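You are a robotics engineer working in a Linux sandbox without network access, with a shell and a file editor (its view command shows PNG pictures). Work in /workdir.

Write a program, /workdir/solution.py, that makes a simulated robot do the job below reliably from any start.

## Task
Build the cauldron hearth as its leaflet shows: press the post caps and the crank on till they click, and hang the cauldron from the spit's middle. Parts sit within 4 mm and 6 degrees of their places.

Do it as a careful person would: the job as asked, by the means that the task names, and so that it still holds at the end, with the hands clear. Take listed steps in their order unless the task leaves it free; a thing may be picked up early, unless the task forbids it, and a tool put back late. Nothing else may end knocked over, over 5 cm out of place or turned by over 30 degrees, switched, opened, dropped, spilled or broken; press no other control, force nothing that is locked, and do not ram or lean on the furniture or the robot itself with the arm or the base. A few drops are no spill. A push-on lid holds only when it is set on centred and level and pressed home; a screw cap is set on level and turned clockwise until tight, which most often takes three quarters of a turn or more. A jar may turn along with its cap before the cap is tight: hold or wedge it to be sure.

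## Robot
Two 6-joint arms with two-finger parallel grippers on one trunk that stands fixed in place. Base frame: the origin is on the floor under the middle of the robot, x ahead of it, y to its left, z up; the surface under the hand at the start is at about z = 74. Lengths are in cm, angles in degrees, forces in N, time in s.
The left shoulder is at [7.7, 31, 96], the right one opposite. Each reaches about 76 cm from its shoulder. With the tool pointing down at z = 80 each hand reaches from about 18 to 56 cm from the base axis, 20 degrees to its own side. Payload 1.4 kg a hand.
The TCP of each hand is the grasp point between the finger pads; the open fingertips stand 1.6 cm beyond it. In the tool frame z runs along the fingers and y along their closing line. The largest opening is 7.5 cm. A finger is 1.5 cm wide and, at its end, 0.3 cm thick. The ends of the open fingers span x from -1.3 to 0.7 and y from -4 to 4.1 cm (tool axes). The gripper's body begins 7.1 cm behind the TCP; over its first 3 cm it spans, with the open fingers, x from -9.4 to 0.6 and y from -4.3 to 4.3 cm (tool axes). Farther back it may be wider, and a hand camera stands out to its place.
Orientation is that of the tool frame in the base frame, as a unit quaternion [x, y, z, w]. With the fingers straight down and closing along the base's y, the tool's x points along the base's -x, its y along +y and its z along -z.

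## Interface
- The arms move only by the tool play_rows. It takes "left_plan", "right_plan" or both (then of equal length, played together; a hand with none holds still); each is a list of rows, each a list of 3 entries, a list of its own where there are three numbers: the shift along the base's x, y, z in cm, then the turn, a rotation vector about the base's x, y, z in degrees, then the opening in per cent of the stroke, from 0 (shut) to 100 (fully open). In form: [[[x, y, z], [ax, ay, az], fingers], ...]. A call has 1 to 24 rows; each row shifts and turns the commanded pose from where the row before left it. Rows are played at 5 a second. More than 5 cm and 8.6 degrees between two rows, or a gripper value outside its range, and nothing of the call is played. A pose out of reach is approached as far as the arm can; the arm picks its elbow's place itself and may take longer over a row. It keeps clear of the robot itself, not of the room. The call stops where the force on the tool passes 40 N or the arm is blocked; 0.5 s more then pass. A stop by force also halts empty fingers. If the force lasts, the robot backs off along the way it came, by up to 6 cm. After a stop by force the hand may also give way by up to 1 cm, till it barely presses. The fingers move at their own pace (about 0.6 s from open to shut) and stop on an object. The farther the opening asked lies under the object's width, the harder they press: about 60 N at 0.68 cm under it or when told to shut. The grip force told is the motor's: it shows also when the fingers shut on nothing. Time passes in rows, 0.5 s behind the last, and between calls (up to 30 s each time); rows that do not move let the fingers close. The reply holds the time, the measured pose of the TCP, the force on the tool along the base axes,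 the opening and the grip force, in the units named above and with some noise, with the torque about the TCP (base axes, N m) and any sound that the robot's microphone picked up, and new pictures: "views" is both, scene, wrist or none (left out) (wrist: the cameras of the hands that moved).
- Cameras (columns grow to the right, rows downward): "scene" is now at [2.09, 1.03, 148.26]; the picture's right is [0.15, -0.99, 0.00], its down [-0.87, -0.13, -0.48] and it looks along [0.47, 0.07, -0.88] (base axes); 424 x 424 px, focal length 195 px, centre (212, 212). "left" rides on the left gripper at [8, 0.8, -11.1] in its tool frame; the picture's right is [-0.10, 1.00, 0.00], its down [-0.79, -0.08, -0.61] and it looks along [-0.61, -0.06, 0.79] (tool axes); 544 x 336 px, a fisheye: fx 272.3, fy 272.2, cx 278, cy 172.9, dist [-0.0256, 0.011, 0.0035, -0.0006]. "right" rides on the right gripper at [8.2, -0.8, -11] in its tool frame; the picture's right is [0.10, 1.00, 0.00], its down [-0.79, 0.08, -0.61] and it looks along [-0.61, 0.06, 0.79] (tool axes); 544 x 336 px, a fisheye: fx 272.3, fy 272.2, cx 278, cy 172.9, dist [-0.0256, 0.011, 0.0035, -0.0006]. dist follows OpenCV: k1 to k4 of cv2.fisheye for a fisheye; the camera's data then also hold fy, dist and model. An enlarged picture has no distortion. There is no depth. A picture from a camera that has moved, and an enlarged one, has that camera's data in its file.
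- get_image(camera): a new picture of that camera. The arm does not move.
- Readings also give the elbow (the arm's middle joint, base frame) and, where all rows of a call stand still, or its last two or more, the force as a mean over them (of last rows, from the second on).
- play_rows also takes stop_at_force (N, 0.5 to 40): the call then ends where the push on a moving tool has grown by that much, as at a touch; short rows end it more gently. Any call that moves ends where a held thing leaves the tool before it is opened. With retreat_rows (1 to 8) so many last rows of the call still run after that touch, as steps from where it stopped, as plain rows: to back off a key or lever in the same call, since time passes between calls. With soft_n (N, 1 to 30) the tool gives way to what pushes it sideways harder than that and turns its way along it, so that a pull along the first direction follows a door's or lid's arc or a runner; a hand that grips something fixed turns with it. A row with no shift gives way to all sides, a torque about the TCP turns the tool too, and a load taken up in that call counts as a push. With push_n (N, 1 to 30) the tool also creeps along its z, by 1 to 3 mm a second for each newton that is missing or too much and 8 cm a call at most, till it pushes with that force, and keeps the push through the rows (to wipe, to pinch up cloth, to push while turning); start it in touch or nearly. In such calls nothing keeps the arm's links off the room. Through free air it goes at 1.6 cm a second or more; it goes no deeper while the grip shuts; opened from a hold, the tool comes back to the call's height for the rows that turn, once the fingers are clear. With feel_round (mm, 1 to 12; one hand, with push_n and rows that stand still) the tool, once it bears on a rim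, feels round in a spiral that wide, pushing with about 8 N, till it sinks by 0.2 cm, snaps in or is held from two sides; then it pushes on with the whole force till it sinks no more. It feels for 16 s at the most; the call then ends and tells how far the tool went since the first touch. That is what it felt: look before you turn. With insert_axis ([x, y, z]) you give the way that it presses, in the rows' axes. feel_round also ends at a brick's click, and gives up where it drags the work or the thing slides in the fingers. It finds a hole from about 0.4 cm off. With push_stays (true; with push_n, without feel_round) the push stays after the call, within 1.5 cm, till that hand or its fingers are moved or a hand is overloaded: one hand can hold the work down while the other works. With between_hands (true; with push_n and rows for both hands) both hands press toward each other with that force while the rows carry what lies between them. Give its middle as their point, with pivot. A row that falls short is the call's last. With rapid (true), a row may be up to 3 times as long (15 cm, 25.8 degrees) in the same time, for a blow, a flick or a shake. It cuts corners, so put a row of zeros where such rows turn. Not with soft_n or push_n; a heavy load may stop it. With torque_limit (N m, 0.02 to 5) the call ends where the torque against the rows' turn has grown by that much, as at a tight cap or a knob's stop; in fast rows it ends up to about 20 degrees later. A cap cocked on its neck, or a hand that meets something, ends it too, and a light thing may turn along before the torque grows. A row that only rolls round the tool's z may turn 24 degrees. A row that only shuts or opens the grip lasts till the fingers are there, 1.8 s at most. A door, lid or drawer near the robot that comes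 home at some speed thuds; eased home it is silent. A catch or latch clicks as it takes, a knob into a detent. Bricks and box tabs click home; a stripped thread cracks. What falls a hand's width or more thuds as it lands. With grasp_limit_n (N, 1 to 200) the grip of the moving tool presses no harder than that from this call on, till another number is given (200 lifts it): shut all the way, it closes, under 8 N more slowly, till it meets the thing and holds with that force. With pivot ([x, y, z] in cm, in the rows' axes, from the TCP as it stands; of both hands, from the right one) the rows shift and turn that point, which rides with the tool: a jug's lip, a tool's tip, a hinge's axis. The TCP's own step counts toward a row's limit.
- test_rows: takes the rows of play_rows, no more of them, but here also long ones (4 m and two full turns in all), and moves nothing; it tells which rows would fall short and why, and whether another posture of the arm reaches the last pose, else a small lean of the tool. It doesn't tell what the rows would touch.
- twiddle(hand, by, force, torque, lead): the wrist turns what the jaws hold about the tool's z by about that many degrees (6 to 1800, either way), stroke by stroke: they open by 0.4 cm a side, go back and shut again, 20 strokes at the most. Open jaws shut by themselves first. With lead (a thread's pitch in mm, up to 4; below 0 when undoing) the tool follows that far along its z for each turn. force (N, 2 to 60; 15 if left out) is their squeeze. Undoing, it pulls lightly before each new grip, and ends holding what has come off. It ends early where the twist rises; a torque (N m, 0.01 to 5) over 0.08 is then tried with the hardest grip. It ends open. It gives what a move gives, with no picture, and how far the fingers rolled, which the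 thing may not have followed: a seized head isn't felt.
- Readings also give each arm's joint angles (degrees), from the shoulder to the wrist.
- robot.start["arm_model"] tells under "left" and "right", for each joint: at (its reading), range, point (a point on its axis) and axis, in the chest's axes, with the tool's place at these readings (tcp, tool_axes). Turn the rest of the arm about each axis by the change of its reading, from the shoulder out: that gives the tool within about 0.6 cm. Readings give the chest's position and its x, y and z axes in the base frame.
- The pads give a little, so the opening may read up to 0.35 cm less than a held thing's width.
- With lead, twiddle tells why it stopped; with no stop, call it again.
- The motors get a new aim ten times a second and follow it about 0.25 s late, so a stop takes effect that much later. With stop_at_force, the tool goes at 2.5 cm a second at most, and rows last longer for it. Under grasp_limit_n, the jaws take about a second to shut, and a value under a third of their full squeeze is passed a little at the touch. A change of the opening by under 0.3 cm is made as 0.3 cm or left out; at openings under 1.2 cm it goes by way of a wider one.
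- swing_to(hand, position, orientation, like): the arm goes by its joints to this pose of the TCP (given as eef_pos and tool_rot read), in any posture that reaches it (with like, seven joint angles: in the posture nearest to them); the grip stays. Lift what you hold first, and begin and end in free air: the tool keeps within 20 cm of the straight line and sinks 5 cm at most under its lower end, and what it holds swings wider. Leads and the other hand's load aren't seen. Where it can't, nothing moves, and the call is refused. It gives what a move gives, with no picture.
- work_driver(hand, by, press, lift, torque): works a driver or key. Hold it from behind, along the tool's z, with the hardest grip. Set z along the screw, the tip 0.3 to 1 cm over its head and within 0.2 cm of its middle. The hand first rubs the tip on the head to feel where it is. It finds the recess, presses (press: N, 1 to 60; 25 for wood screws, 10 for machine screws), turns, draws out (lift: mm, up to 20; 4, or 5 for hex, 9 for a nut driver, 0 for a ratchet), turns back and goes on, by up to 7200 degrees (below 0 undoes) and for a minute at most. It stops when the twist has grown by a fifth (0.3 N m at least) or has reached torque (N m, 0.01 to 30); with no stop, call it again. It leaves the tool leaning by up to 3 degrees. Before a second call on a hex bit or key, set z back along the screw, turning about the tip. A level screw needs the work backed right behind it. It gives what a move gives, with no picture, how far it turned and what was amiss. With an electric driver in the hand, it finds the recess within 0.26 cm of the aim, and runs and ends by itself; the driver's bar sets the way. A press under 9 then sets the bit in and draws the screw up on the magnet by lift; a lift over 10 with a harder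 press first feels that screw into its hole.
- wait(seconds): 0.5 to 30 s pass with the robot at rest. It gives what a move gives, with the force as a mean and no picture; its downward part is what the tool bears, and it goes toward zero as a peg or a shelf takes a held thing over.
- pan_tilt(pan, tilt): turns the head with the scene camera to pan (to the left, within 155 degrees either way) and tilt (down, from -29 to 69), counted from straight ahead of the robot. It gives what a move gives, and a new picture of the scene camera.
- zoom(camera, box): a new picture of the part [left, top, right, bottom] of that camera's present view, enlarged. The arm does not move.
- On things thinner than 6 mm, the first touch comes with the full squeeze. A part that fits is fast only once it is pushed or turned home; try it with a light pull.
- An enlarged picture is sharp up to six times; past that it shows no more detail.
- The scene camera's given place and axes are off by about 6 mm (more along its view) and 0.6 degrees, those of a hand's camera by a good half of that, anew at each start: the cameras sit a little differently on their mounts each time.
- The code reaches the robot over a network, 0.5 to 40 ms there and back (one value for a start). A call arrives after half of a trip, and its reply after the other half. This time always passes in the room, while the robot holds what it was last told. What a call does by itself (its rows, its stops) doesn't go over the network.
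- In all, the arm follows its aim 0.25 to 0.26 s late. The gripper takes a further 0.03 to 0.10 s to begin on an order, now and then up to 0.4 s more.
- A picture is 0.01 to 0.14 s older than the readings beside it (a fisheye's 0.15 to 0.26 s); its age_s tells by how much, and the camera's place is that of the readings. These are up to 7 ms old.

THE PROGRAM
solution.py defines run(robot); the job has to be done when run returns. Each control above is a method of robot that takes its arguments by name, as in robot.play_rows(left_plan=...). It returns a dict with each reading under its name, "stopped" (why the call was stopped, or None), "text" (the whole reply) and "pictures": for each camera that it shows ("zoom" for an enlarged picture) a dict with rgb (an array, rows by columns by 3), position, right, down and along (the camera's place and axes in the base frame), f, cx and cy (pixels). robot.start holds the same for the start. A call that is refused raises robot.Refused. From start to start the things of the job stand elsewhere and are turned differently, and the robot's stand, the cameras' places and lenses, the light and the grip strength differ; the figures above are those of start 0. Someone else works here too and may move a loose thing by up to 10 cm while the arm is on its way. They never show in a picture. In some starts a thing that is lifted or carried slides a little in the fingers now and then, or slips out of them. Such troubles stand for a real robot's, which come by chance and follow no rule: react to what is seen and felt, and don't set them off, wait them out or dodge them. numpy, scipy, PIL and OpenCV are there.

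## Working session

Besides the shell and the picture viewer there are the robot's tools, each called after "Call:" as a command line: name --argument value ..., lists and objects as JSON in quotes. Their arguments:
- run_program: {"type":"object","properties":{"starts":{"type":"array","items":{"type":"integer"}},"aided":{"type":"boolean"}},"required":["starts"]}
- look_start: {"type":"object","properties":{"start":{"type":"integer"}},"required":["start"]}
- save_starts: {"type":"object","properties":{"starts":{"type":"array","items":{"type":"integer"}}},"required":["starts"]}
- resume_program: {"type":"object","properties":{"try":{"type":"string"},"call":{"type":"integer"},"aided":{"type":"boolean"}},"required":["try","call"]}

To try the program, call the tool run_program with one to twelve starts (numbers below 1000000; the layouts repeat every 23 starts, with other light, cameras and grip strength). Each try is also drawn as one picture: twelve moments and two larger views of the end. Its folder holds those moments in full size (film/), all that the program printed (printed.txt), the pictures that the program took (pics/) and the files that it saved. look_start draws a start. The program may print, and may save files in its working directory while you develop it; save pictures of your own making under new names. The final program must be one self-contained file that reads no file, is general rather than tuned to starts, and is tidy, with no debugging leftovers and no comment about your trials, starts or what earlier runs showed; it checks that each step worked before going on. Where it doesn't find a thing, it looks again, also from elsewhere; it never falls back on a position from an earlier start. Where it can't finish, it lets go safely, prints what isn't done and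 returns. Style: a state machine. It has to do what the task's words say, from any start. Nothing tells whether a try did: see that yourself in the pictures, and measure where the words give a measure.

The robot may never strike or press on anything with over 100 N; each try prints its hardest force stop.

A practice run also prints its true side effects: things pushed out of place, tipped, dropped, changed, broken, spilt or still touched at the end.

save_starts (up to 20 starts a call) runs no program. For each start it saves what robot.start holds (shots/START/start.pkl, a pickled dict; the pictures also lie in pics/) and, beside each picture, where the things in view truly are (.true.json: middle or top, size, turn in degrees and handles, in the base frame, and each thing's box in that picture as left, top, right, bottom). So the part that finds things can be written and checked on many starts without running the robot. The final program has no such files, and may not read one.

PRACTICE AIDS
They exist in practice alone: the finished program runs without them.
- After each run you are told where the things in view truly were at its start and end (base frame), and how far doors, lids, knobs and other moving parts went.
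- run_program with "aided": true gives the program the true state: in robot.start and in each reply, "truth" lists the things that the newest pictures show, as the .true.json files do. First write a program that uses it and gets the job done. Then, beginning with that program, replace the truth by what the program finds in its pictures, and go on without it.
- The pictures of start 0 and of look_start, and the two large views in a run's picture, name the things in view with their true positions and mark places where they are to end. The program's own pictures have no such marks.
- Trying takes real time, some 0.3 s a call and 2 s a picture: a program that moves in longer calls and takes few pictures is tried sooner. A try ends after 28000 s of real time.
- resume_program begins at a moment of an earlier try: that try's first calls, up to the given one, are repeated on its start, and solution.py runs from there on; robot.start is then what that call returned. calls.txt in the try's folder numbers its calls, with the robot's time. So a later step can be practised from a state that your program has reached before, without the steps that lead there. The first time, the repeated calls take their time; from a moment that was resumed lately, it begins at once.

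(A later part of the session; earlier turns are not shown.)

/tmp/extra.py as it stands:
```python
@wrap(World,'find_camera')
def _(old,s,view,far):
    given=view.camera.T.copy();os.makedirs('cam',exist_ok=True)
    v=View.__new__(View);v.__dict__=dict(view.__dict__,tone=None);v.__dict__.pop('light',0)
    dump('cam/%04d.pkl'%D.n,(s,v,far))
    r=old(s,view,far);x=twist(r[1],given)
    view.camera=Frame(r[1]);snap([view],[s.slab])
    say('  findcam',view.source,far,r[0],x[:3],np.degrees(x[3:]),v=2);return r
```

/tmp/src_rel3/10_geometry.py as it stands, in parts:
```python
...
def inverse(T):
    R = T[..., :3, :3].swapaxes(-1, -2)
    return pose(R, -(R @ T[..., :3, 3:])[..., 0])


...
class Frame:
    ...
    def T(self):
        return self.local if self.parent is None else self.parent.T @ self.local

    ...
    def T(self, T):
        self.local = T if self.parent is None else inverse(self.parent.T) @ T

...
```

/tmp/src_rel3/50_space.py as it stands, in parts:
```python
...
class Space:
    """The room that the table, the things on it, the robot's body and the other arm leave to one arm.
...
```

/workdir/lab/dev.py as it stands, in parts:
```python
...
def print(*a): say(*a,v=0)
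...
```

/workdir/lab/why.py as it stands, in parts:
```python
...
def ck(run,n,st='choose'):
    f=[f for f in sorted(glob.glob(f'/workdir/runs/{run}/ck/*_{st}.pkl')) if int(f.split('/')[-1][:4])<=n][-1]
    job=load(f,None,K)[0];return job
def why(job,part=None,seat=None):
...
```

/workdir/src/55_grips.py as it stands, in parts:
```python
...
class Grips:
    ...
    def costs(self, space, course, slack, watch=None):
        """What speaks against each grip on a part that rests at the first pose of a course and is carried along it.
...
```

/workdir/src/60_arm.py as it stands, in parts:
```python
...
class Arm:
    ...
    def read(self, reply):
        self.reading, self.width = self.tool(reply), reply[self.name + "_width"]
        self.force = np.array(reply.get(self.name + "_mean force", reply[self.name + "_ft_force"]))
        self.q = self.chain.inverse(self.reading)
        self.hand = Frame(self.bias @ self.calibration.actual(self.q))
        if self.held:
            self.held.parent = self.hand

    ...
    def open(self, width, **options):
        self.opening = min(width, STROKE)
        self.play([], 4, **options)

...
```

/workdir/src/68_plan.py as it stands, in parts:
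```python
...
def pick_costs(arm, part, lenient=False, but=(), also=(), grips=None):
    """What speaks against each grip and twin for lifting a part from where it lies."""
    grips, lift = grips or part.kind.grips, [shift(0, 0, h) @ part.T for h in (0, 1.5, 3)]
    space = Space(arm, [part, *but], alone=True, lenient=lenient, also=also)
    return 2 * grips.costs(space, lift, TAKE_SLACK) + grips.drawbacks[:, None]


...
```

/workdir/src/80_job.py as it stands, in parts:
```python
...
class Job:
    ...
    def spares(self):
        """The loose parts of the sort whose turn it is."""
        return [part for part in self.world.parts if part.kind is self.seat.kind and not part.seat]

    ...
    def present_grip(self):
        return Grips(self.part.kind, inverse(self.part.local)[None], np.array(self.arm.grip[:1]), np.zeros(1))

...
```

```bash
cd /workdir && cat src/60_arm*; cat dev.sh release.sh; cat lab/why.py; ls runs/064_start243/ck | head -60
```

```text
# ---------------------------------------------------------------- the arms

class Setback(Exception):
    """A step went wrong; the job takes stock and tries again."""


def camera_pose(picture):
    axes = np.c_[picture["right"], picture["down"], picture["along"]]
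    return pose(Rotation.from_matrix(axes).as_matrix(), picture["position"])


# Where a camera looks, in the tool frame, to see past the fingers; and the ways the hand may be turned for it.
PAST_FINGERS = unit((-0.33, 0, 0.94))
GLANCES = np.array([aim(yaw, pitch, roll) for yaw in range(-140, 141, 20) for pitch in range(-15, 61, 15)
                    for roll in range(-30, 31, 15)])

# How far a part may slide in the fingers from one look to the next.
SLIDE = spread((0.1, 0.03, 0.1), (0.6, 1.5, 0.6))
# The share of what the last look told about the hand that the next one has to confirm.
FORGETTING = 0.35
SQUEEZE = 45


class Arm:
    """One arm: where its hand truly is, what it has been told, and what it holds."""

    def __init__(self, robot, world, name):
        self.robot, self.world, self.name = robot, world, name
        self.side = 1 if name == "left" else -1
        self.chain = Chain(self.side)
        self.lens = {key: robot.start["pictures"][name][key] for key in ("f", "cx", "cy")}
        self.frame_size = np.array(np.shape(robot.start["pictures"][name]["rgb"])[1::-1])
        self.command = self.tool(robot.start)
        mount = inverse(self.command) @ camera_pose(robot.start["pictures"][name])
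        self.calibration = Calibration(self.chain, mount)
        self.bias, self.opening = pose(), STROKE
        self.sag, self.heading = np.zeros((2, 6))
        self.effort, self.contact = np.zeros((2, 3))
        self.held = self.other = self.grip = None
        self.read(robot.start)
        self.goal = self.q

    def tool(self, reply):
        return pose(Rotation.from_quat(reply[self.name + "_tool_rot"]).as_matrix(), reply[self.name + "_eef_pos"])

    def read(self, reply):
        self.reading, self.width = self.tool(reply), reply[self.name + "_width"]
        self.force = np.array(reply.get(self.name + "_mean force", reply[self.name + "_ft_force"]))
        self.q = self.chain.inverse(self.reading)
        self.hand = Frame(self.bias @ self.calibration.actual(self.q))
        if self.held:
            self.held.parent = self.hand

    def is_empty(self):
        """Whether the fingers have shut farther than what they were to grip would let them."""
        return self.width < max(self.grip[0] - 0.6, 0.15)

    def holds_well(self):
        """Whether the held part is as thick as the fingers stand open, some way in from the edges of their pads."""
        x, y, z = carry(self.held.local, self.held.shape.dots).T
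        y = y[(z < 1.45) & (x < 0.55) & (x > z - 2)]
        return len(y) > 0 and np.ptp(y) > self.width - 0.25

    def dots(self):
        links, sizes = arm_balls(self.chain, self.q[None])
        return ball_dots(np.r_[links[0], hand_centres(self.hand.T[None], self.width)[0]], np.r_[sizes, BALLS[:, 3]])

    def load(self):
        return carry(self.held.local, self.held.shape.dots[::6]) if self.held else None

    def aloft(self, T):
        """How high above the ground the hand and its load are in each of a stack of poses."""
        points = np.concatenate([hand_centres(T, self.width + LEAVE_SLACK), carry(T, self.load())], 1)
        return (points[..., 2] - self.world.level(points) - np.r_[BALLS[:, 3], 0 * self.load()[:, 0]]).min(1)

    def screens(self, margin):
        half = self.width / 2 + 0.1
        return [Frame(shift(0, y, 0), self.hand, shape, margin) for y, shape in zip((half, -half, 0), PIECES)]

    # -- moving

    def play(self, commands, rest=2, **options):
        """Play commanded poses and some rows at rest."""
        rows, percent = [], float(np.clip(100 * self.opening / STROKE, 0, 100))
        for T in list(commands) + [None] * rest:
            x = np.zeros(6) if T is None else twist(T, self.command)
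            self.command = nudge(self.command, x)
            n = int(max(np.linalg.norm(x[:3]) / 4.8, np.degrees(np.linalg.norm(x[3:])) / 8.3)) + 1
            rows += [[(x[:3] / n).tolist(), np.degrees(x[3:] / n).tolist(), percent]] * n
        for chunk in np.array_split(np.arange(len(rows)), (len(rows) + 23) // 24):
            reply = self.robot.play_rows(**{self.name + "_plan": [rows[i] for i in chunk]}, **options)
            self.read(reply)
            self.world.clicked |= "snap" in reply["text"] or "click" in reply["text"]
            if reply["stopped"] or "out of reach" in reply["text"]:
                self.start_afresh()
                raise Setback(reply["stopped"] or f"the {self.name} arm fell short")

    def start_afresh(self):
        """The robot has dropped part of what it was told: go on from where the arm is."""
        self.command, self.goal, self.effort = self.chain.forward(self.q + self.sag), self.q, np.zeros(3)

    def lags(self, cm):
        return max(np.divide(gap(self.chain.forward(self.goal), self.reading), (1, 2.5))) > cm

    def at_ease(self):
        """Learn each joint's sag from how it has followed its command, now that nothing touches the hand.

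        More than a joint can sag means that the robot's command differs from the one on record."""
        if self.lags(1):
            self.play([], 5)
        if self.lags(2):
            self.start_afresh()
        sag = self.sag + 0.6 * (self.goal - self.q)
        self.sag = np.clip(sag, -0.8, 0.8)
        self.command = nudge(self.command, twist(*self.chain.forward(self.q + [self.sag, sag])))
        self.goal, self.effort = self.q, np.zeros(3)

    def order(self, q, torques=0.0):
        """The command that takes the joints on to a posture, against their friction, if nothing is in the way."""
        if leeway(q) < -3:
            self.goal = self.q
            raise Setback("a pose is out of reach")
        self.heading = np.clip(self.heading + (q - self.goal) / 0.15, -1, 1)
        self.goal = q
        return self.chain.forward(q + self.sag + self.heading * DRAG + torques * GIVE)

    def line(self, poses, step):
        """Commands along straight lines through true poses."""
        commands = []
        for T in poses:
            start = self.bias @ self.calibration.actual(self.goal)
            x = twist(T, start)
            n = int(max(np.linalg.norm(x[:3]), np.degrees(np.linalg.norm(x[3:])) / 2.5) / step) + 1
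            way = np.array([nudge(start, x * k / n) for k in range(1, n + 1)])
            commands += map(self.order, self.calibration.posture(inverse(self.bias) @ way))
        return commands

    def glide(self, *poses, step=1.0, **options):
        """Move straight through free air."""
        self.play(self.line(poses, step), 3, **options)
        self.at_ease()

    def lead(self, poses, **options):
        """Glide so that the held part goes through some poses."""
        self.glide(*[T @ inverse(self.held.local) for T in poses], **options)

    def settle(self, T, point=(0, 0, 0), within=0.06, way=np.zeros(3), **options):
        """Glide to a pose, and again till a point of the tool is close enough to its place; less so along a way."""
        for allowance in (1, 1, 1, 1.3, 1.6, 2, 2.4, 2.8):
            self.glide(T, step=0.6, **options)
            miss = carry(self.hand.T, point) - carry(T, point)
            if np.linalg.norm(miss - 0.7 * way * (miss @ way)) < within * allowance:
                break

    def bear(self, point, *stages):
        """Work in touch. Each stage is a pose to aim at, the force with which a point of the tool
        is to bear on what it meets there, and the rows to take for it."""
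        commands, start, effort = [], self.bias @ self.calibration.actual(self.goal), self.effort
        for T, force, rows in stages:
            for k in np.arange(1, rows + 1) / rows:
                q = self.calibration.posture(inverse(self.bias) @ nudge(start, k * twist(T, start)))
                commands.append(self.order(q, self.chain.torques(q, carry(T, point), (1 - k) * effort + k * force)))
            start, effort = T, force * np.ones(3)
        self.effort, self.contact = effort, point
        self.play(commands, 3)

    def relax(self, by=np.inf):
        """Stay, and bear so many newtons less on whatever the hand meets."""
        force = np.linalg.norm(self.effort)
        self.bear(self.contact, (self.hand.T, unit(self.effort) * max(force - by, 0), 1 + int(min(force, by) / 4)))

    def travel(self, T, margin=2.0):
        """Go to a pose round whatever is in the way."""
        goal, space = self.calibration.posture(T), Space(self, floor=self.world.headroom())
        path = None
        for room in (margin, margin / 2) if leeway(goal) > -1 else ():
            path = space.route(goal, room) if path is None else path
        if path is None:
            raise Setback("no way leads there")
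        self.bias = pose()
        self.play([self.order(q) for q in path])
        self.at_ease()

    def park(self, margin=2.5):
        T = pose(aim(20 * self.side), (26, 42 * self.side, 101))
        if gap(T, self.hand.T)[0] > 4:
            self.travel(T, margin)

    def open(self, width, **options):
        self.opening = min(width, STROKE)
        self.play([], 4, **options)

    def shut(self, width):
        """Shut the fingers, and again a little higher if they catch on something wider; tells whether they have the part."""
        for attempt in range(3):
            if attempt:
                self.open(width + TAKE_SLACK + 0.2)
                self.settle(shift(0, 0, 0.2) @ self.hand.T, within=0.1)
            self.open(0, grasp_limit_n=SQUEEZE)
            self.play([], 3)
            if self.width < width + 0.3:
                return not self.is_empty()
        return False

    # -- looking

    def look(self, point, radius):
        """An enlarged picture of what lies within a radius of a point."""
        camera = Frame(self.calibration.mount, self.hand)
        x, y, z = d = carry(inverse(camera.T), point)
        f, off_axis = self.lens["f"], max(np.hypot(x, y), 1e-6)
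        centre = np.array([self.lens["cx"], self.lens["cy"]]) + f * np.arctan2(off_axis, z) * d[:2] / off_axis
        half = int(np.clip(f * np.arctan2(radius, np.linalg.norm(d)), 50, 160))
        left, top = np.clip(centre, half, self.frame_size - half).astype(int) - half
        box = [int(v) for v in (left, top, left + 2 * half, top + 2 * half)]
        picture = self.robot.zoom(camera=self.name, box=box)["pictures"]["zoom"]
        view = View(self.name, picture, camera, self.screens(0.1) + self.other.screens(0.4))
        view.doubt = self.calibration.doubt(self.q)
        return view

    def viewpoints(self, point, distances, margin, but=()):
        """Poses from which the camera sees a point, the camera's places, and what speaks against each."""
        eye = self.calibration.mount[:3, 3]
        T = np.vstack([pose(GLANCES, point - GLANCES @ (eye + d * PAST_FINGERS)) for d in distances])
        space, eyes = Space(self, alone=True, floor=self.world.headroom()), carry(T, eye)
        cost = space.cost(T, self.width, margin, self.load())
        live = np.isfinite(cost)
        cost[live] += 12 * Space(self, but, alone=True).screened(eyes[live], point, 1.5)
        cost[live] += np.abs(self.calibration.posture(T[live]) - self.q).max(1) / 100
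        return T, eyes, cost + np.repeat(distances, len(GLANCES)) / 4

    def refine(self, views, parts):
        """Fit the hand and some parts to views just taken; gives the support of the slab and of each part."""
        view, things, bodies = views[0], self.world.things(), [self.world.slab] + parts
        self.hand.T = nudge(self.hand.T, FORGETTING * twist(self.calibration.actual(self.q), self.hand.T))
        free = [Free(self.hand, view.doubt)] + [Free(part, part.doubt) for part in parts]
        fits = []
        for shifted in (bodies, parts, []):
            farthest = 0
            for body, variable in zip(bodies, free):
                variable.reset()
                edges = Edges(view, body, things)
                if body in shifted and len(edges) > 25:
                    pixels = best_shift([edges], 0.5 * edges.scale())
                    take_shift([edges], pixels, variable)
                    farthest = max(farthest, np.linalg.norm(pixels))
            edges = fit([(v, body) for body in bodies for v in views], free, things, (12, 8, 5, 3, 3))
            backing = [support([e for e in edges if e.body is body]) for body in bodies]
            worth = sum(backing) + backing[1] - 0.002 * sum(variable.surprise() for variable in free)
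            fits.append((worth, backing, [(variable.frame.local, variable.covariance) for variable in free]))
            if farthest < 6:
                break
        _, backing, ((self.hand.local, _), *found) = max(fits, key=lambda f: f[0])
        self.bias = self.hand.T @ inverse(self.calibration.actual(self.q))
        for part, (part.local, covariance) in zip(parts, found):
            part.doubt = covariance + (about(SLIDE, part.local[:3, 3]) if part is self.held else spread(0.05, 0.3))
        return backing

    def refit(self, views, part, guesses, doubt):
        """Fit a part from each of several guesses at its pose and keep the best; gives its support.

        A pose counts less if little of the part would show in it, or if it is turned far from the first guess."""
        things, fits = self.world.things(), []
        for part.T in guesses:
            free = Free(part, doubt)
            edges = [Edges(views[-1], part, things)]
            take_shift(edges, best_shift(edges, 27), free)
            edges = fit([(view, part) for view in views], [free], things, (12, 8, 5, 3), 150)
            fits.append((support(edges), sum(len(e) * e.step for e in edges), gap(part.T, guesses[0])[1],
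                         part.local, free.covariance + spread(0.1, 1)))
        enough = max(f[1] for f in fits) / 2 + 1
        backing, _, _, part.local, part.doubt = max(fits, key=lambda f: f[0] * min(f[1] / enough, 1) - f[2] / 2500)
        return backing

    def regain(self, views, before):
        """Find the held part again after it has slid or swung far in the fingers; gives its support."""
        pad, down = shift(0, 0, 0.7), unit(-self.hand.T[2, :3] * (1, 0, 1))
        moves = [(degrees, outward * EZ) for degrees in (0, 7, -7, *range(15, 350, 15)) for outward in (0, 0.7)]
        moves += [(degrees, drop * down) for degrees in (0, 10, -10) for drop in (0.6, 1.2, 1.8, 2.4)]
        guesses = [self.hand.T @ pad @ pose(turn(EY, degrees), move) @ inverse(pad) @ before for degrees, move in moves]
        return self.refit(views, self.held, guesses, about(spread((0.4, 0.05, 0.4), (3, 6, 3)), before[:3, 3]))

    def measure(self, views, parts, guesses=()):
        """Settle where some parts are, and the hand that sees them; tells whether the first of them is there."""
        part, before = parts[0], parts[0].local
        if len(guesses) > 1:
            self.refit(views, part, guesses, part.doubt)
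        backing = self.refine(views, parts)[1]
        if backing < 0.63 and part is self.held:
            backing = self.regain(views, before)
        for seated in parts:
            if seated.seat:
                seated.seat.rest(seated)
        part.backing, part.sure = backing, backing > 0.45
        if not part.sure:
            part.local = before
        elif not part.seat:
            return not self.world.flips(part, views[-1:])
        return part.sure

    def sees(self, parts, point=None, guesses=()):
        """Look at a part, and at a point if that is away from it; tells whether it is about where it is thought to be."""
        part = parts[0]
        views = [self.look(part.middle, part.shape.radius + 1.5)]
        if point is not None and np.linalg.norm(point - part.middle) + part.shape.radius > 5:
            views.insert(0, self.look(point, 3.5))
        return self.measure(views, parts, guesses)

    def sight(self, parts, point=None, guesses=()):
        if not self.sees(parts, point, guesses):
            raise Setback(f"the {parts[0].kind.name} isn't where it was")

    def calibrate(self):
        """Look at the slab from many postures and learn how far the readings are off; tells whether that worked."""
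        slab, calibration = self.world.slab, self.calibration
        for attempt in range(16):
            known = len(calibration.views)
            if known == 10:
                break
            margin, latitude = (5.0, min(0.3 + 0.7 * (attempt - known), 2.5)) if known < 2 else (3.0, 2.5)
            T, eyes, cost = self.viewpoints(slab.T[:3, 3], [self.world.rng.uniform(22, 28) + 3 * (known < 2)], margin)
            cost[(eyes - slab.T[:3, 3])[:, 2] < 15] = np.inf
            choice = self.world.rng.permutation(np.flatnonzero(cost < cost.min() + latitude))[:60]
            postures = calibration.posture(T[choice])
            news = [calibration.novelty(q) - np.abs(q - self.q).max() / 150 for q in postures]
            pick = self.world.rng.integers(len(news)) if known < min(attempt, 2) else np.argmax(news)
            self.travel(T[choice[pick]], margin - 1)
            backing, camera, covariance = self.world.find_camera(self.look(slab.T[:3, 3], 12), known < 4)
            if backing > SURE_OF_SLAB - 0.03 - 0.005 * attempt:
                calibration.learn(self.q, camera, covariance / 2)
                self.hand = Frame(calibration.actual(self.q))
        if len(calibration.views) < 6:
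            self.calibration = Calibration(self.chain, calibration.seat)
            self.hand = Frame(self.calibration.actual(self.q))
        return bool(self.calibration.views)
#!/bin/bash
# dev.sh "python dict items"  [extra.py]
cd /workdir; (cat src/*.py lab/dev.py $2; echo "CFG=dict($1)") > solution.py; python3 -m py_compile solution.py
#!/bin/bash
cd /workdir; python3 - <<'PY'
import glob,re
s=open('doc.txt').read()+'\n\n\n'.join(open(f).read().strip('\n') for f in sorted(glob.glob('src/*.py')))+'\n'
open('solution.py','w').write(s)
PY
python3 -m py_compile solution.py; wc solution.py
exec(open('/workdir/lab/d.py').read())
def ck(run,n,st='choose'):
    f=[f for f in sorted(glob.glob(f'/workdir/runs/{run}/ck/*_{st}.pkl')) if int(f.split('/')[-1][:4])<=n][-1]
    job=load(f,None,K)[0];return job
def why(job,part=None,seat=None):
    part=part or job.part;seat=seat or job.seat;G=part.kind.grips
    print(part.kind.name,part.middle,'axis',part.T[:3,2],'grips',G.poses.shape[:2])
    for a in job.arms:
        sp=Space(a,[part],alone=True,lenient=True);H=(part.T@G.poses).reshape(-1,4,4);w=np.repeat(G.widths,G.poses.shape[1]);q=a.calibration.posture(H)
        r=leeway(q)>0.5;b=r.copy();b[r]=off_body(a.chain,q[r],w[r]+1.4)>0.1
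        room=np.full(len(H),-9.);room[b]=sp.rooms(H[b],q[b],w[b]+1.4,2).min(0)
        lift=[shift(0,0,h)@part.T for h in (0,1.5,3)];c=G.costs(sp,lift,TAKE_SLACK);pl=seat.costs(G,sp)[0]
        print(a.name,'reach',r.sum(),'body',b.sum(),'room',(room>-.2).sum(),'best room',room.max(),'picks',np.isfinite(c).sum(),c.min(),'places',np.isfinite(pl).sum(),'both',np.isfinite(c.min(1)+pl).sum())
0052_inspect.pkl
0109_choose.pkl
0120_carry.pkl
0122_insert.pkl
0137_push.pkl
0144_choose.pkl
0148_choose.pkl
0148_recover.pkl
0173_carry.pkl
0175_insert.pkl
0190_push.pkl
0197_choose.pkl
0209_carry.pkl
0211_insert.pkl
0227_push.pkl
0235_choose.pkl
0245_carry.pkl
0247_insert.pkl
0261_push.pkl
0269_choose.pkl
0282_carry.pkl
0284_insert.pkl
0293_push.pkl
0302_choose.pkl
0312_carry.pkl
0314_insert.pkl
0328_push.pkl
0335_choose.pkl
0346_carry.pkl
0348_insert.pkl
0363_push.pkl
0370_choose.pkl
0386_carry.pkl
0404_carry.pkl
0406_insert.pkl
0461_push.pkl
0465_recover.pkl
0468_carry.pkl
0470_insert.pkl
0488_push.pkl
0499_choose.pkl
0511_carry.pkl
0513_insert.pkl
0526_push.pkl
0534_choose.pkl
0546_carry.pkl
0549_insert.pkl
0571_push.pkl
0587_recover.pkl
0593_choose.pkl
0738_recover.pkl
0743_choose.pkl
0922_recover.pkl
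0927_choose.pkl
0986_recover.pkl
0990_choose.pkl
1187_recover.pkl
1192_choose.pkl
1332_recover.pkl
```

```bash
cd /workdir && cat > /tmp/a.py <<'E'
exec(open('/workdir/lab/why.py').read())
np.set_printoptions(precision=2,suppress=True,linewidth=160)
job=ck('064_start243',370)
seat=[s for s in job.seats if not s.part][0]; job.seat=seat
parts=job.spares()
print(seat.kind.name, seat.T[:3,3], [(p.middle,p.T[:3,2]) for p in parts])
for p in job.world.parts:
    if not p.seat: print(p.kind.name,p.middle)
part=min(parts,key=lambda p:np.linalg.norm(p.middle-seat.T[:3,3]))
G=part.kind.grips
for a in job.arms:
    pk=pick_costs(a,part); pl=seat.costs(G,Space(a,[part],alone=True))[0]
    tot=pk.min(1)+pl
    print(a.name,'pick',pk.min(),'place',pl.min(),'total',tot.min(), np.isfinite(tot).sum())
    for k in np.argsort(tot)[:4]: print('   ',k,pk[k].min(),pl[k],G.poses[k,0][:3,3],G.poses[k,0][:3,2],G.poses[k,0][:3,0])
    for k in np.argsort(pl)[:6]: print(' pl',k,pk[k].min(),pl[k],G.poses[k,0][:3,3],G.poses[k,0][:3,2],G.poses[k,0][:3,0])
job=ck('064_start243',406,'insert')
print(job.arm.name, inverse(job.part.local), job.seat.costs(job.present_grip(),Space(job.arm,alone=True,lenient=True)))
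E
time python3 /tmp/a.py; grep -n -i "post" runs/064_start243/full.txt | head -50 | cut -c1-220
```

```text
0 post [56.48 19.02 75.5] [(array([61.33, 41.55, 83. ]), array([-0., 0., 1.])), (array([61.37, 35.75, 83. ]), array([-0., 0., 1.]))]
0 post [61.33 41.55 83. ]
0 post [61.37 35.75 83. ]
0 spit [50.45 -18.52 76.5]
0 crank [52.79 -9.51 75.7]
0 big gear [60.9 -12.35 77.4]
0 little gear [60.86 -6.85 76.65]
0 cauldron [55.82 30.99 79.93]
0 cap [34.21 42.36 75.7]
0 cap [65.14 38.63 75.97]
0 left pick 2.27 place 5.21 total inf 0
0 0 inf inf [0. 0. 3.6] [0. 0. 1.] [1. 0. 0.]
0 1 inf inf [-0.07 0. 3.61] [0.17 0. 0.98] [0.98 0. -0.17]
0 2 inf inf [-0.14 0. 3.62] [0.34 0. 0.94] [0.94 0. -0.34]
0 3 inf inf [-0.2 0. 3.65] [0.5 0. 0.87] [0.87 0. -0.5]
0 pl 510 inf 5.21 [-0.14 0. 10.38] [0.34 0. -0.94] [-0.94 0. -0.34]
0 pl 539 inf 5.31 [-0.31 0. 10.85] [0.34 0. -0.94] [-0.94 0. -0.34]
0 pl 568 inf 5.39 [-0.43 0. 11.17] [0.34 0. -0.94] [-0.94 0. -0.34]
0 pl 237 inf 5.50 [-0.96 0. 6.8] [0.77 0. -0.64] [-0.64 0. -0.77]
0 pl 178 inf 5.90 [-0.35 0. 6.2] [0.87 0. -0.5] [-0.5 0. -0.87]
0 pl 207 inf 5.93 [-0.78 0. 6.45] [0.87 0. -0.5] [-0.5 0. -0.87]
0 right pick inf place 9.49 total inf 0
0 0 inf inf [0. 0. 3.6] [0. 0. 1.] [1. 0. 0.]
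0 1 inf inf [-0.07 0. 3.61] [0.17 0. 0.98] [0.98 0. -0.17]
0 2 inf inf [-0.14 0. 3.62] [0.34 0. 0.94] [0.94 0. -0.34]
0 3 inf inf [-0.2 0. 3.65] [0.5 0. 0.87] [0.87 0. -0.5]
0 pl 844 inf 9.49 [-0.4 0. 14.] [1. 0. 0.] [0. 0. -1.]
0 pl 975 inf 10.41 [-0. 1.23 14.22] [0. -0.98 -0.17] [-0. 0.17 -0.98]
0 pl 974 inf 12.46 [-0. 1.25 14. ] [0. -1. 0.] [0. -0. -1.]
0 pl 948 inf 12.46 [-0. 0.9 14.] [0. -1. 0.] [0. -0. -1.]
0 pl 896 inf 12.47 [-1.25 0. 14. ] [1. 0. 0.] [0. 0. -1.]
0 pl 870 inf 12.47 [-0.9 0. 14.] [1. 0. 0.] [0. 0. -1.]
0 right [[-0. -1. 0. 0.03] [-0.17 0. 0.98 -1.31] [-0.98 0. -0.17 14.21] [0. 0. 0. 1. ]] (array([10.4]), array([0.]), array([0]))
261:370 plan post left w 2.00 pad [0. 0. 10.] z [1. 0. -0.2] off 3.00
262:375 see post [0. 0.96] h 0.05 p 0.10 0.3
263:377 see post [0. 0.96] h 0.08 p 0.10 0.1
265:387 see post [0. 0.95] h 0.04 p 0.06 0.4
267:389 see post [0. 0.93] h 0.00 p 0.03 0.2
268:393 see post [0. 0.92] h 0.10 p 0.27 0.3
269:395 see post [0. 0.92] h 0.03 p 0.07 0.3
271:405 see post [0. 0.91] h 0.03 p 0.03 0.2
273:408 see post [0. 0.96] h 0.00 p 0.04 0.7
275:411 see post [0. 0.96] h 0.00 p 0.01 0.4
279:416 see post [0. 0.96] h 0.00 p 0.01 0.3
288:426 see post [0.25 0.96] h 0.08 p 0.64 2.5
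291:430 see post [0. 0.95] h 0.03 p 0.53 2.1
299:439 see post [0. 0.95] h 0.02 p 0.24 1.0
308:449 see post [0. 0.95] h 0.01 p 1.02 3.7
310:452 see post [0. 0.96] h 0.01 p 0.30 1.3
314:457 see post [0. 0.96] h 0.00 p 0.03 0.2
322:465 see post [0. 0.96] h 0.00 p 0.15 0.6
323:465 setback: the post has gone past its opening
325:469 see post [0. 0.93] h 0.00 p 0.06 0.4
327:472 see post [0. 0.96] h 0.00 p 0.06 0.3
329:475 see post [0. 0.96] h 0.00 p 0.01 0.1
334:481 see post [0. 0.96] h 0.00 p 0.01 0.1
345:492 see post [0. 0.97] h 0.01 p 0.15 0.6
350:497 see post [0.2 0.96] h 0.07 p 0.05 0.3
352:499 see post [0.47 0.96] h 0.20 p 0.23 0.3
354:499 placed post miss [0.2 0.16 1.68] true off 514s
357:499 plan post left w 1.20 pad [-0.3 0. 6.2] z [0.8 0. -0.6] off 4.50
358:504 see post [0. 0.99] h 0.05 p 0.08 0.5
359:506 see post [0. 0.96] h 0.02 p 0.05 0.1
361:512 see post [0. 0.9] h 0.02 p 0.20 0.9
363:515 see post [0.57 0.96] h 0.23 p 0.05 0.2
365:518 see post [0.41 0.96] h 0.23 p 0.04 0.3
368:522 see post [0.39 0.96] h 0.15 p 0.03 0.1
375:529 see post [0.38 0.94] h 0.23 p 0.04 0.4
380:534 see post [0.4 0.99] h 0.06 p 0.05 0.6
382:534 placed post miss [-0. 0.03 0.99] true off 556s
425:591 see post [0.73 0.49] h 0.09 p 0.01 1.8
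426:593 see post [0.72 0.23] h 0.24 p 0.01 0.8
488:741 see post [0.73 0.73] h 0.11 p 0.01 1.6
489:743 see post [0.73 0.27] h 0.26 p 0.00 0.2
555:925 see post [0.64 0.68] h 0.13 p 0.03 1.5
556:927 see post [0.7 0.26] h 0.25 p 0.00 0.1
582:988 see post [0.66 0.55] h 0.11 p 0.02 3.0
583:990 see post [0.66 0.81] h 0.18 p 0.02 1.0
665:1190 see post [0.74 0.5] h 0.15 p 0.01 0.8
666:1192 see post [0.68 0.19] h 0.31 p 0.02 1.1
723:1335 see post [0.74 0.53] h 0.15 p 0.01 1.6
724:1337 see post [0.68 0.23] h 0.23 p 0.00 1.8
real	0m3.421s
user	0m3.683s
sys	0m0.080s
```

```bash
cd /workdir && cat > /tmp/a.py <<'E'
exec(open('/workdir/lab/why.py').read())
import time
np.set_printoptions(precision=2,suppress=True,linewidth=160)
job=ck('064_start243',370)
seat=[s for s in job.seats if not s.part][0]; job.seat=seat
for part in job.spares():
  G=part.kind.grips
  for a in job.arms:
    t=time.time()
    pk=pick_costs(a,part); pl=seat.costs(G,Space(a,[part],alone=True))[0]
    tot=pk.min(1)+pl
    print(part.middle,a.name,'pick',pk.min(),'place',pl.min(),'total',tot.min(), np.isfinite(tot).sum(), time.time()-t)
E
time python3 /tmp/a.py; sed -n 271,356p runs/064_start243/full.txt | cut -c1-200
```

```text
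0 [61.33 41.55 83. ] left pick 1.32 place 5.21 total 7.54 72 0.61
0 [61.33 41.55 83. ] right pick inf place 9.49 total inf 0 0.16
0 [61.37 35.75 83. ] left pick 2.27 place 5.21 total inf 0 0.58
0 [61.37 35.75 83. ] right pick inf place 9.49 total inf 0 0.17
405 see post [0. 0.91] h 0.03 p 0.03 0.2
406 - carry 3s
408 see post [0. 0.96] h 0.00 p 0.04 0.7
409 at [0.22 0.46 2.66] [11. -7.8 -0.2] F [1.7 1. -0.2] w 1.91
411 see post [0. 0.96] h 0.00 p 0.01 0.4
412 at [0.6 0.64 3.17] [12. -8.9 0.1] F [0.4 0.6 -0.] w 1.91
413 at [0.43 0.39 2.4] [11.3 -8.6 0.1] F [0.3 0.1 -0.3] w 1.91
414 at [0.29 0.39 2.35] [11.2 -8.3 0.1] F [-0. 0.1 -0.7] w 1.91
416 see post [0. 0.96] h 0.00 p 0.01 0.3
417 at [0.37 0.54 2.42] [11.5 -8.7 0.1] F [-0. 0. 0.2] w 1.91
418 at [0.21 0.27 1.79] [11. -8.1 -0.2] F [0.4 -0.1 -0.1] w 1.91
419 at [0.31 0.37 2.01] [11.3 -8.5 -0.1] F [-0.4 -0.4 0.1] w 1.91
420 at [0.12 0.49 1.68] [11.3 -8.1 0.1] F [1.9 0.2 3.3] w 1.91
421 at [-0.25 -0.51 1.13] [10.8 -7.3 -0.4] F [1.8 1.6 1.4] w 1.92
422 at [-0.27 -0.33 0.26] [-0.5 0.9 -0.2] F [-2. -1.8 1.2] w 1.92
423 at [-0.08 -0.33 0.38] [-0.3 0.4 0.] F [3.2 1.3 0.4] w 1.91
424 at [0.06 -0.46 0.54] [-0.4 0. 0.1] F [3.2 2.5 -2.1] w 1.91
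426 see post [0.25 0.96] h 0.08 p 0.64 2.5
427 at [0.05 0.56 0.85] [9.7 6.5 -0.5] F [2.2 3.8 -3.8] w 1.93
428 at [0.06 0.56 0.9] [9.8 6.5 -0.5] F [2. 3.3 -3.2] w 1.93
430 see post [0. 0.95] h 0.03 p 0.53 2.1
431 at [0.16 0.3 1.12] [10.4 7.1 -0.7] F [-0.5 2.3 -3.6] w 1.93
432 at [0.16 0.3 1.12] [10.4 7.1 -0.7] F [0.6 3.1 -5.] w 1.93
433 at [0.15 0.3 1.47] [10.8 7.9 -0.6] F [-0.5 2.3 -6.1] w 1.93
434 at [0.06 0.21 1.8] [11.2 8.5 -0.6] F [4.6 4.8 -7.1] w 1.95
435 at [0.01 0.17 1.84] [10.9 8.5 -0.9] F [3.2 3.3 -7.2] w 1.95
436 at [-0.05 0.23 2.02] [10.9 8.7 -0.9] F [0.9 1.5 -7.2] w 1.95
437 at [-0.15 0.33 2.21] [11.2 8.9 -0.6] F [0.7 1.4 -6.5] w 1.95
439 see post [0. 0.95] h 0.02 p 0.24 1.0
440 at [-0.01 0.19 2.12] [11.4 8.6 -0.2] F [2.8 2.2 -5.9] w 1.95
441 at [-0.18 0.37 2.11] [11.4 8.6 0.] F [5. 2.8 -5.3] w 1.95
442 at [-0.31 0.3 2.02] [11.5 8. -0.2] F [5.7 3.3 -3.2] w 1.95
443 at [0.34 -0.73 1.88] [11.5 8.4 -0.3] F [4.1 3.6 -1.6] w 1.93
444 at [-0.02 -0.85 2.08] [-0.5 1. -0.1] F [-0.1 -1.5 -0.7] w 1.92
445 at [-1.22 -0.58 5.41] [0.7 2.6 2.3] F [0.8 0.6 -0.8] w 1.92
446 at [-2.73 -0.38 10.08] [2.1 4.2 4.8] F [-2. -1.2 -0.6] w 1.92
447 at [-2.74 -0.36 10.1] [2.2 4.2 4.8] F [-0.9 -0.6 -0.6] w 1.92
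449 see post [0. 0.95] h 0.01 p 1.02 3.7
450 at [0.03 0.37 2.77] [10.9 -7.5 0.5] F [1.4 0.8 -0.3] w 1.92
452 see post [0. 0.96] h 0.01 p 0.30 1.3
453 at [0.39 0.56 2.57] [11.6 -8.7 0.2] F [1.4 0.7 -0.5] w 1.92
454 at [0.16 0.43 2.23] [11.2 -8.2 0.1] F [-0.5 -0.9 0.] w 1.92
455 at [0.22 0.5 2.34] [11.3 -8.3 0.2] F [-1.4 -0.9 0.1] w 1.92
457 see post [0. 0.96] h 0.00 p 0.03 0.2
458 at [0.26 0.54 2.09] [11.3 -8.5 -0.] F [0.9 0.3 0.1] w 1.92
459 at [0.27 0.56 1.88] [11.5 -8.3 -0.1] F [-1. -1.4 3.2] w 1.92
460 at [-0.03 -0.07 1.54] [11.3 -7.8 -0.4] F [2.8 2.4 1.6] w 1.92
461 at [0.07 0.3 0.83] [0.3 -0. -0.] F [1.2 0.3 2.8] w 1.92
461 - insert 67s
462 at [0.15 0.24 0.76] [0.3 -0.1 0.1] F [0.5 0.8 1.5] w 1.92
463 at [0.23 0.45 0.8] [1. -0.2 0.1] F [1.6 0.5 0.8] w 1.91
465 see post [0. 0.96] h 0.00 p 0.15 0.6
465 setback: the post has gone past its opening
468 - recover 4s
469 see post [0. 0.93] h 0.00 p 0.06 0.4
470 - carry 2s
472 see post [0. 0.96] h 0.00 p 0.06 0.3
473 at [0.65 0.6 3.32] [11.2 -8.9 -0.1] F [3.2 2.1 -1.2] w 1.91
475 see post [0. 0.96] h 0.00 p 0.01 0.1
476 at [0.39 0.41 2.61] [11.5 -8.7 -0.1] F [0.4 0.6 0.] w 1.91
477 at [0.09 0.29 2.21] [11. -8. 0.1] F [-2.1 -1. 0.4] w 1.91
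478 at [0.18 0.4 2.11] [11.3 -8.2 0.1] F [-1.6 -0.7 0.3] w 1.91
479 at [0.21 0.34 2.15] [11.2 -8.1 0.1] F [-0.5 0. -0.7] w 1.91
481 see post [0. 0.96] h 0.00 p 0.01 0.1
482 at [0.44 0.49 2.4] [11.6 -8.6 -0.1] F [0.3 -0.1 0.6] w 1.91
483 at [0.41 0.37 2.06] [11.2 -8.8 -0.1] F [0.7 0.3 0.1] w 1.91
484 at [0.4 0.39 2.08] [11.5 -8.7 -0.1] F [1.1 0.3 0.9] w 1.91
485 at [0.27 0.35 2.07] [11.4 -8.3 0.1] F [-1.5 -1.2 0.2] w 1.91
486 at [0.21 0.5 1.95] [11.7 -8.3 0.1] F [0.1 -0.5 3.4] w 1.91
487 at [-0.15 -0.25 1.45] [10.9 -7.7 0.1] F [1.8 1.8 1.8] w 1.92
488 at [-0.11 0.04 0.84] [0.1 0.4 0.3] F [2. 1. 2.5] w 1.92
488 - insert 20s
489 at [-0.02 0.21 0.78] [0.4 -0.1 0.6] F [0.4 0.2 1.8] w 1.91
490 at [0.02 0.26 0.86] [0.5 -0. 0.5] F [0.7 -0. 0.8] w 1.91
492 see post [0. 0.97] h 0.01 p 0.15 0.6
493 at [0.03 0.23 0.43] [0.3 -0.5 0.6] F [1.6 1.5 1.5] w 1.91
493 - push 5s
494 at [-0.01 0.38 0.58] [0.6 -0.9 0.9] F [1.1 0.3 0.4] w 1.91
496 - release 4s
497 see post [0.2 0.96] h 0.07 p 0.05 0.3
497 miss [0.51 0.29 2.61]
499 see post [0.47 0.96] h 0.20 p 0.23 0.3
499 miss [0.2 0.16 1.68]
499 placed post miss [0.2 0.16 1.68] true off 514s
499 - choose 0s
499 - look_ahead 4s
real	0m4.129s
user	0m4.410s
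sys	0m0.092s
```

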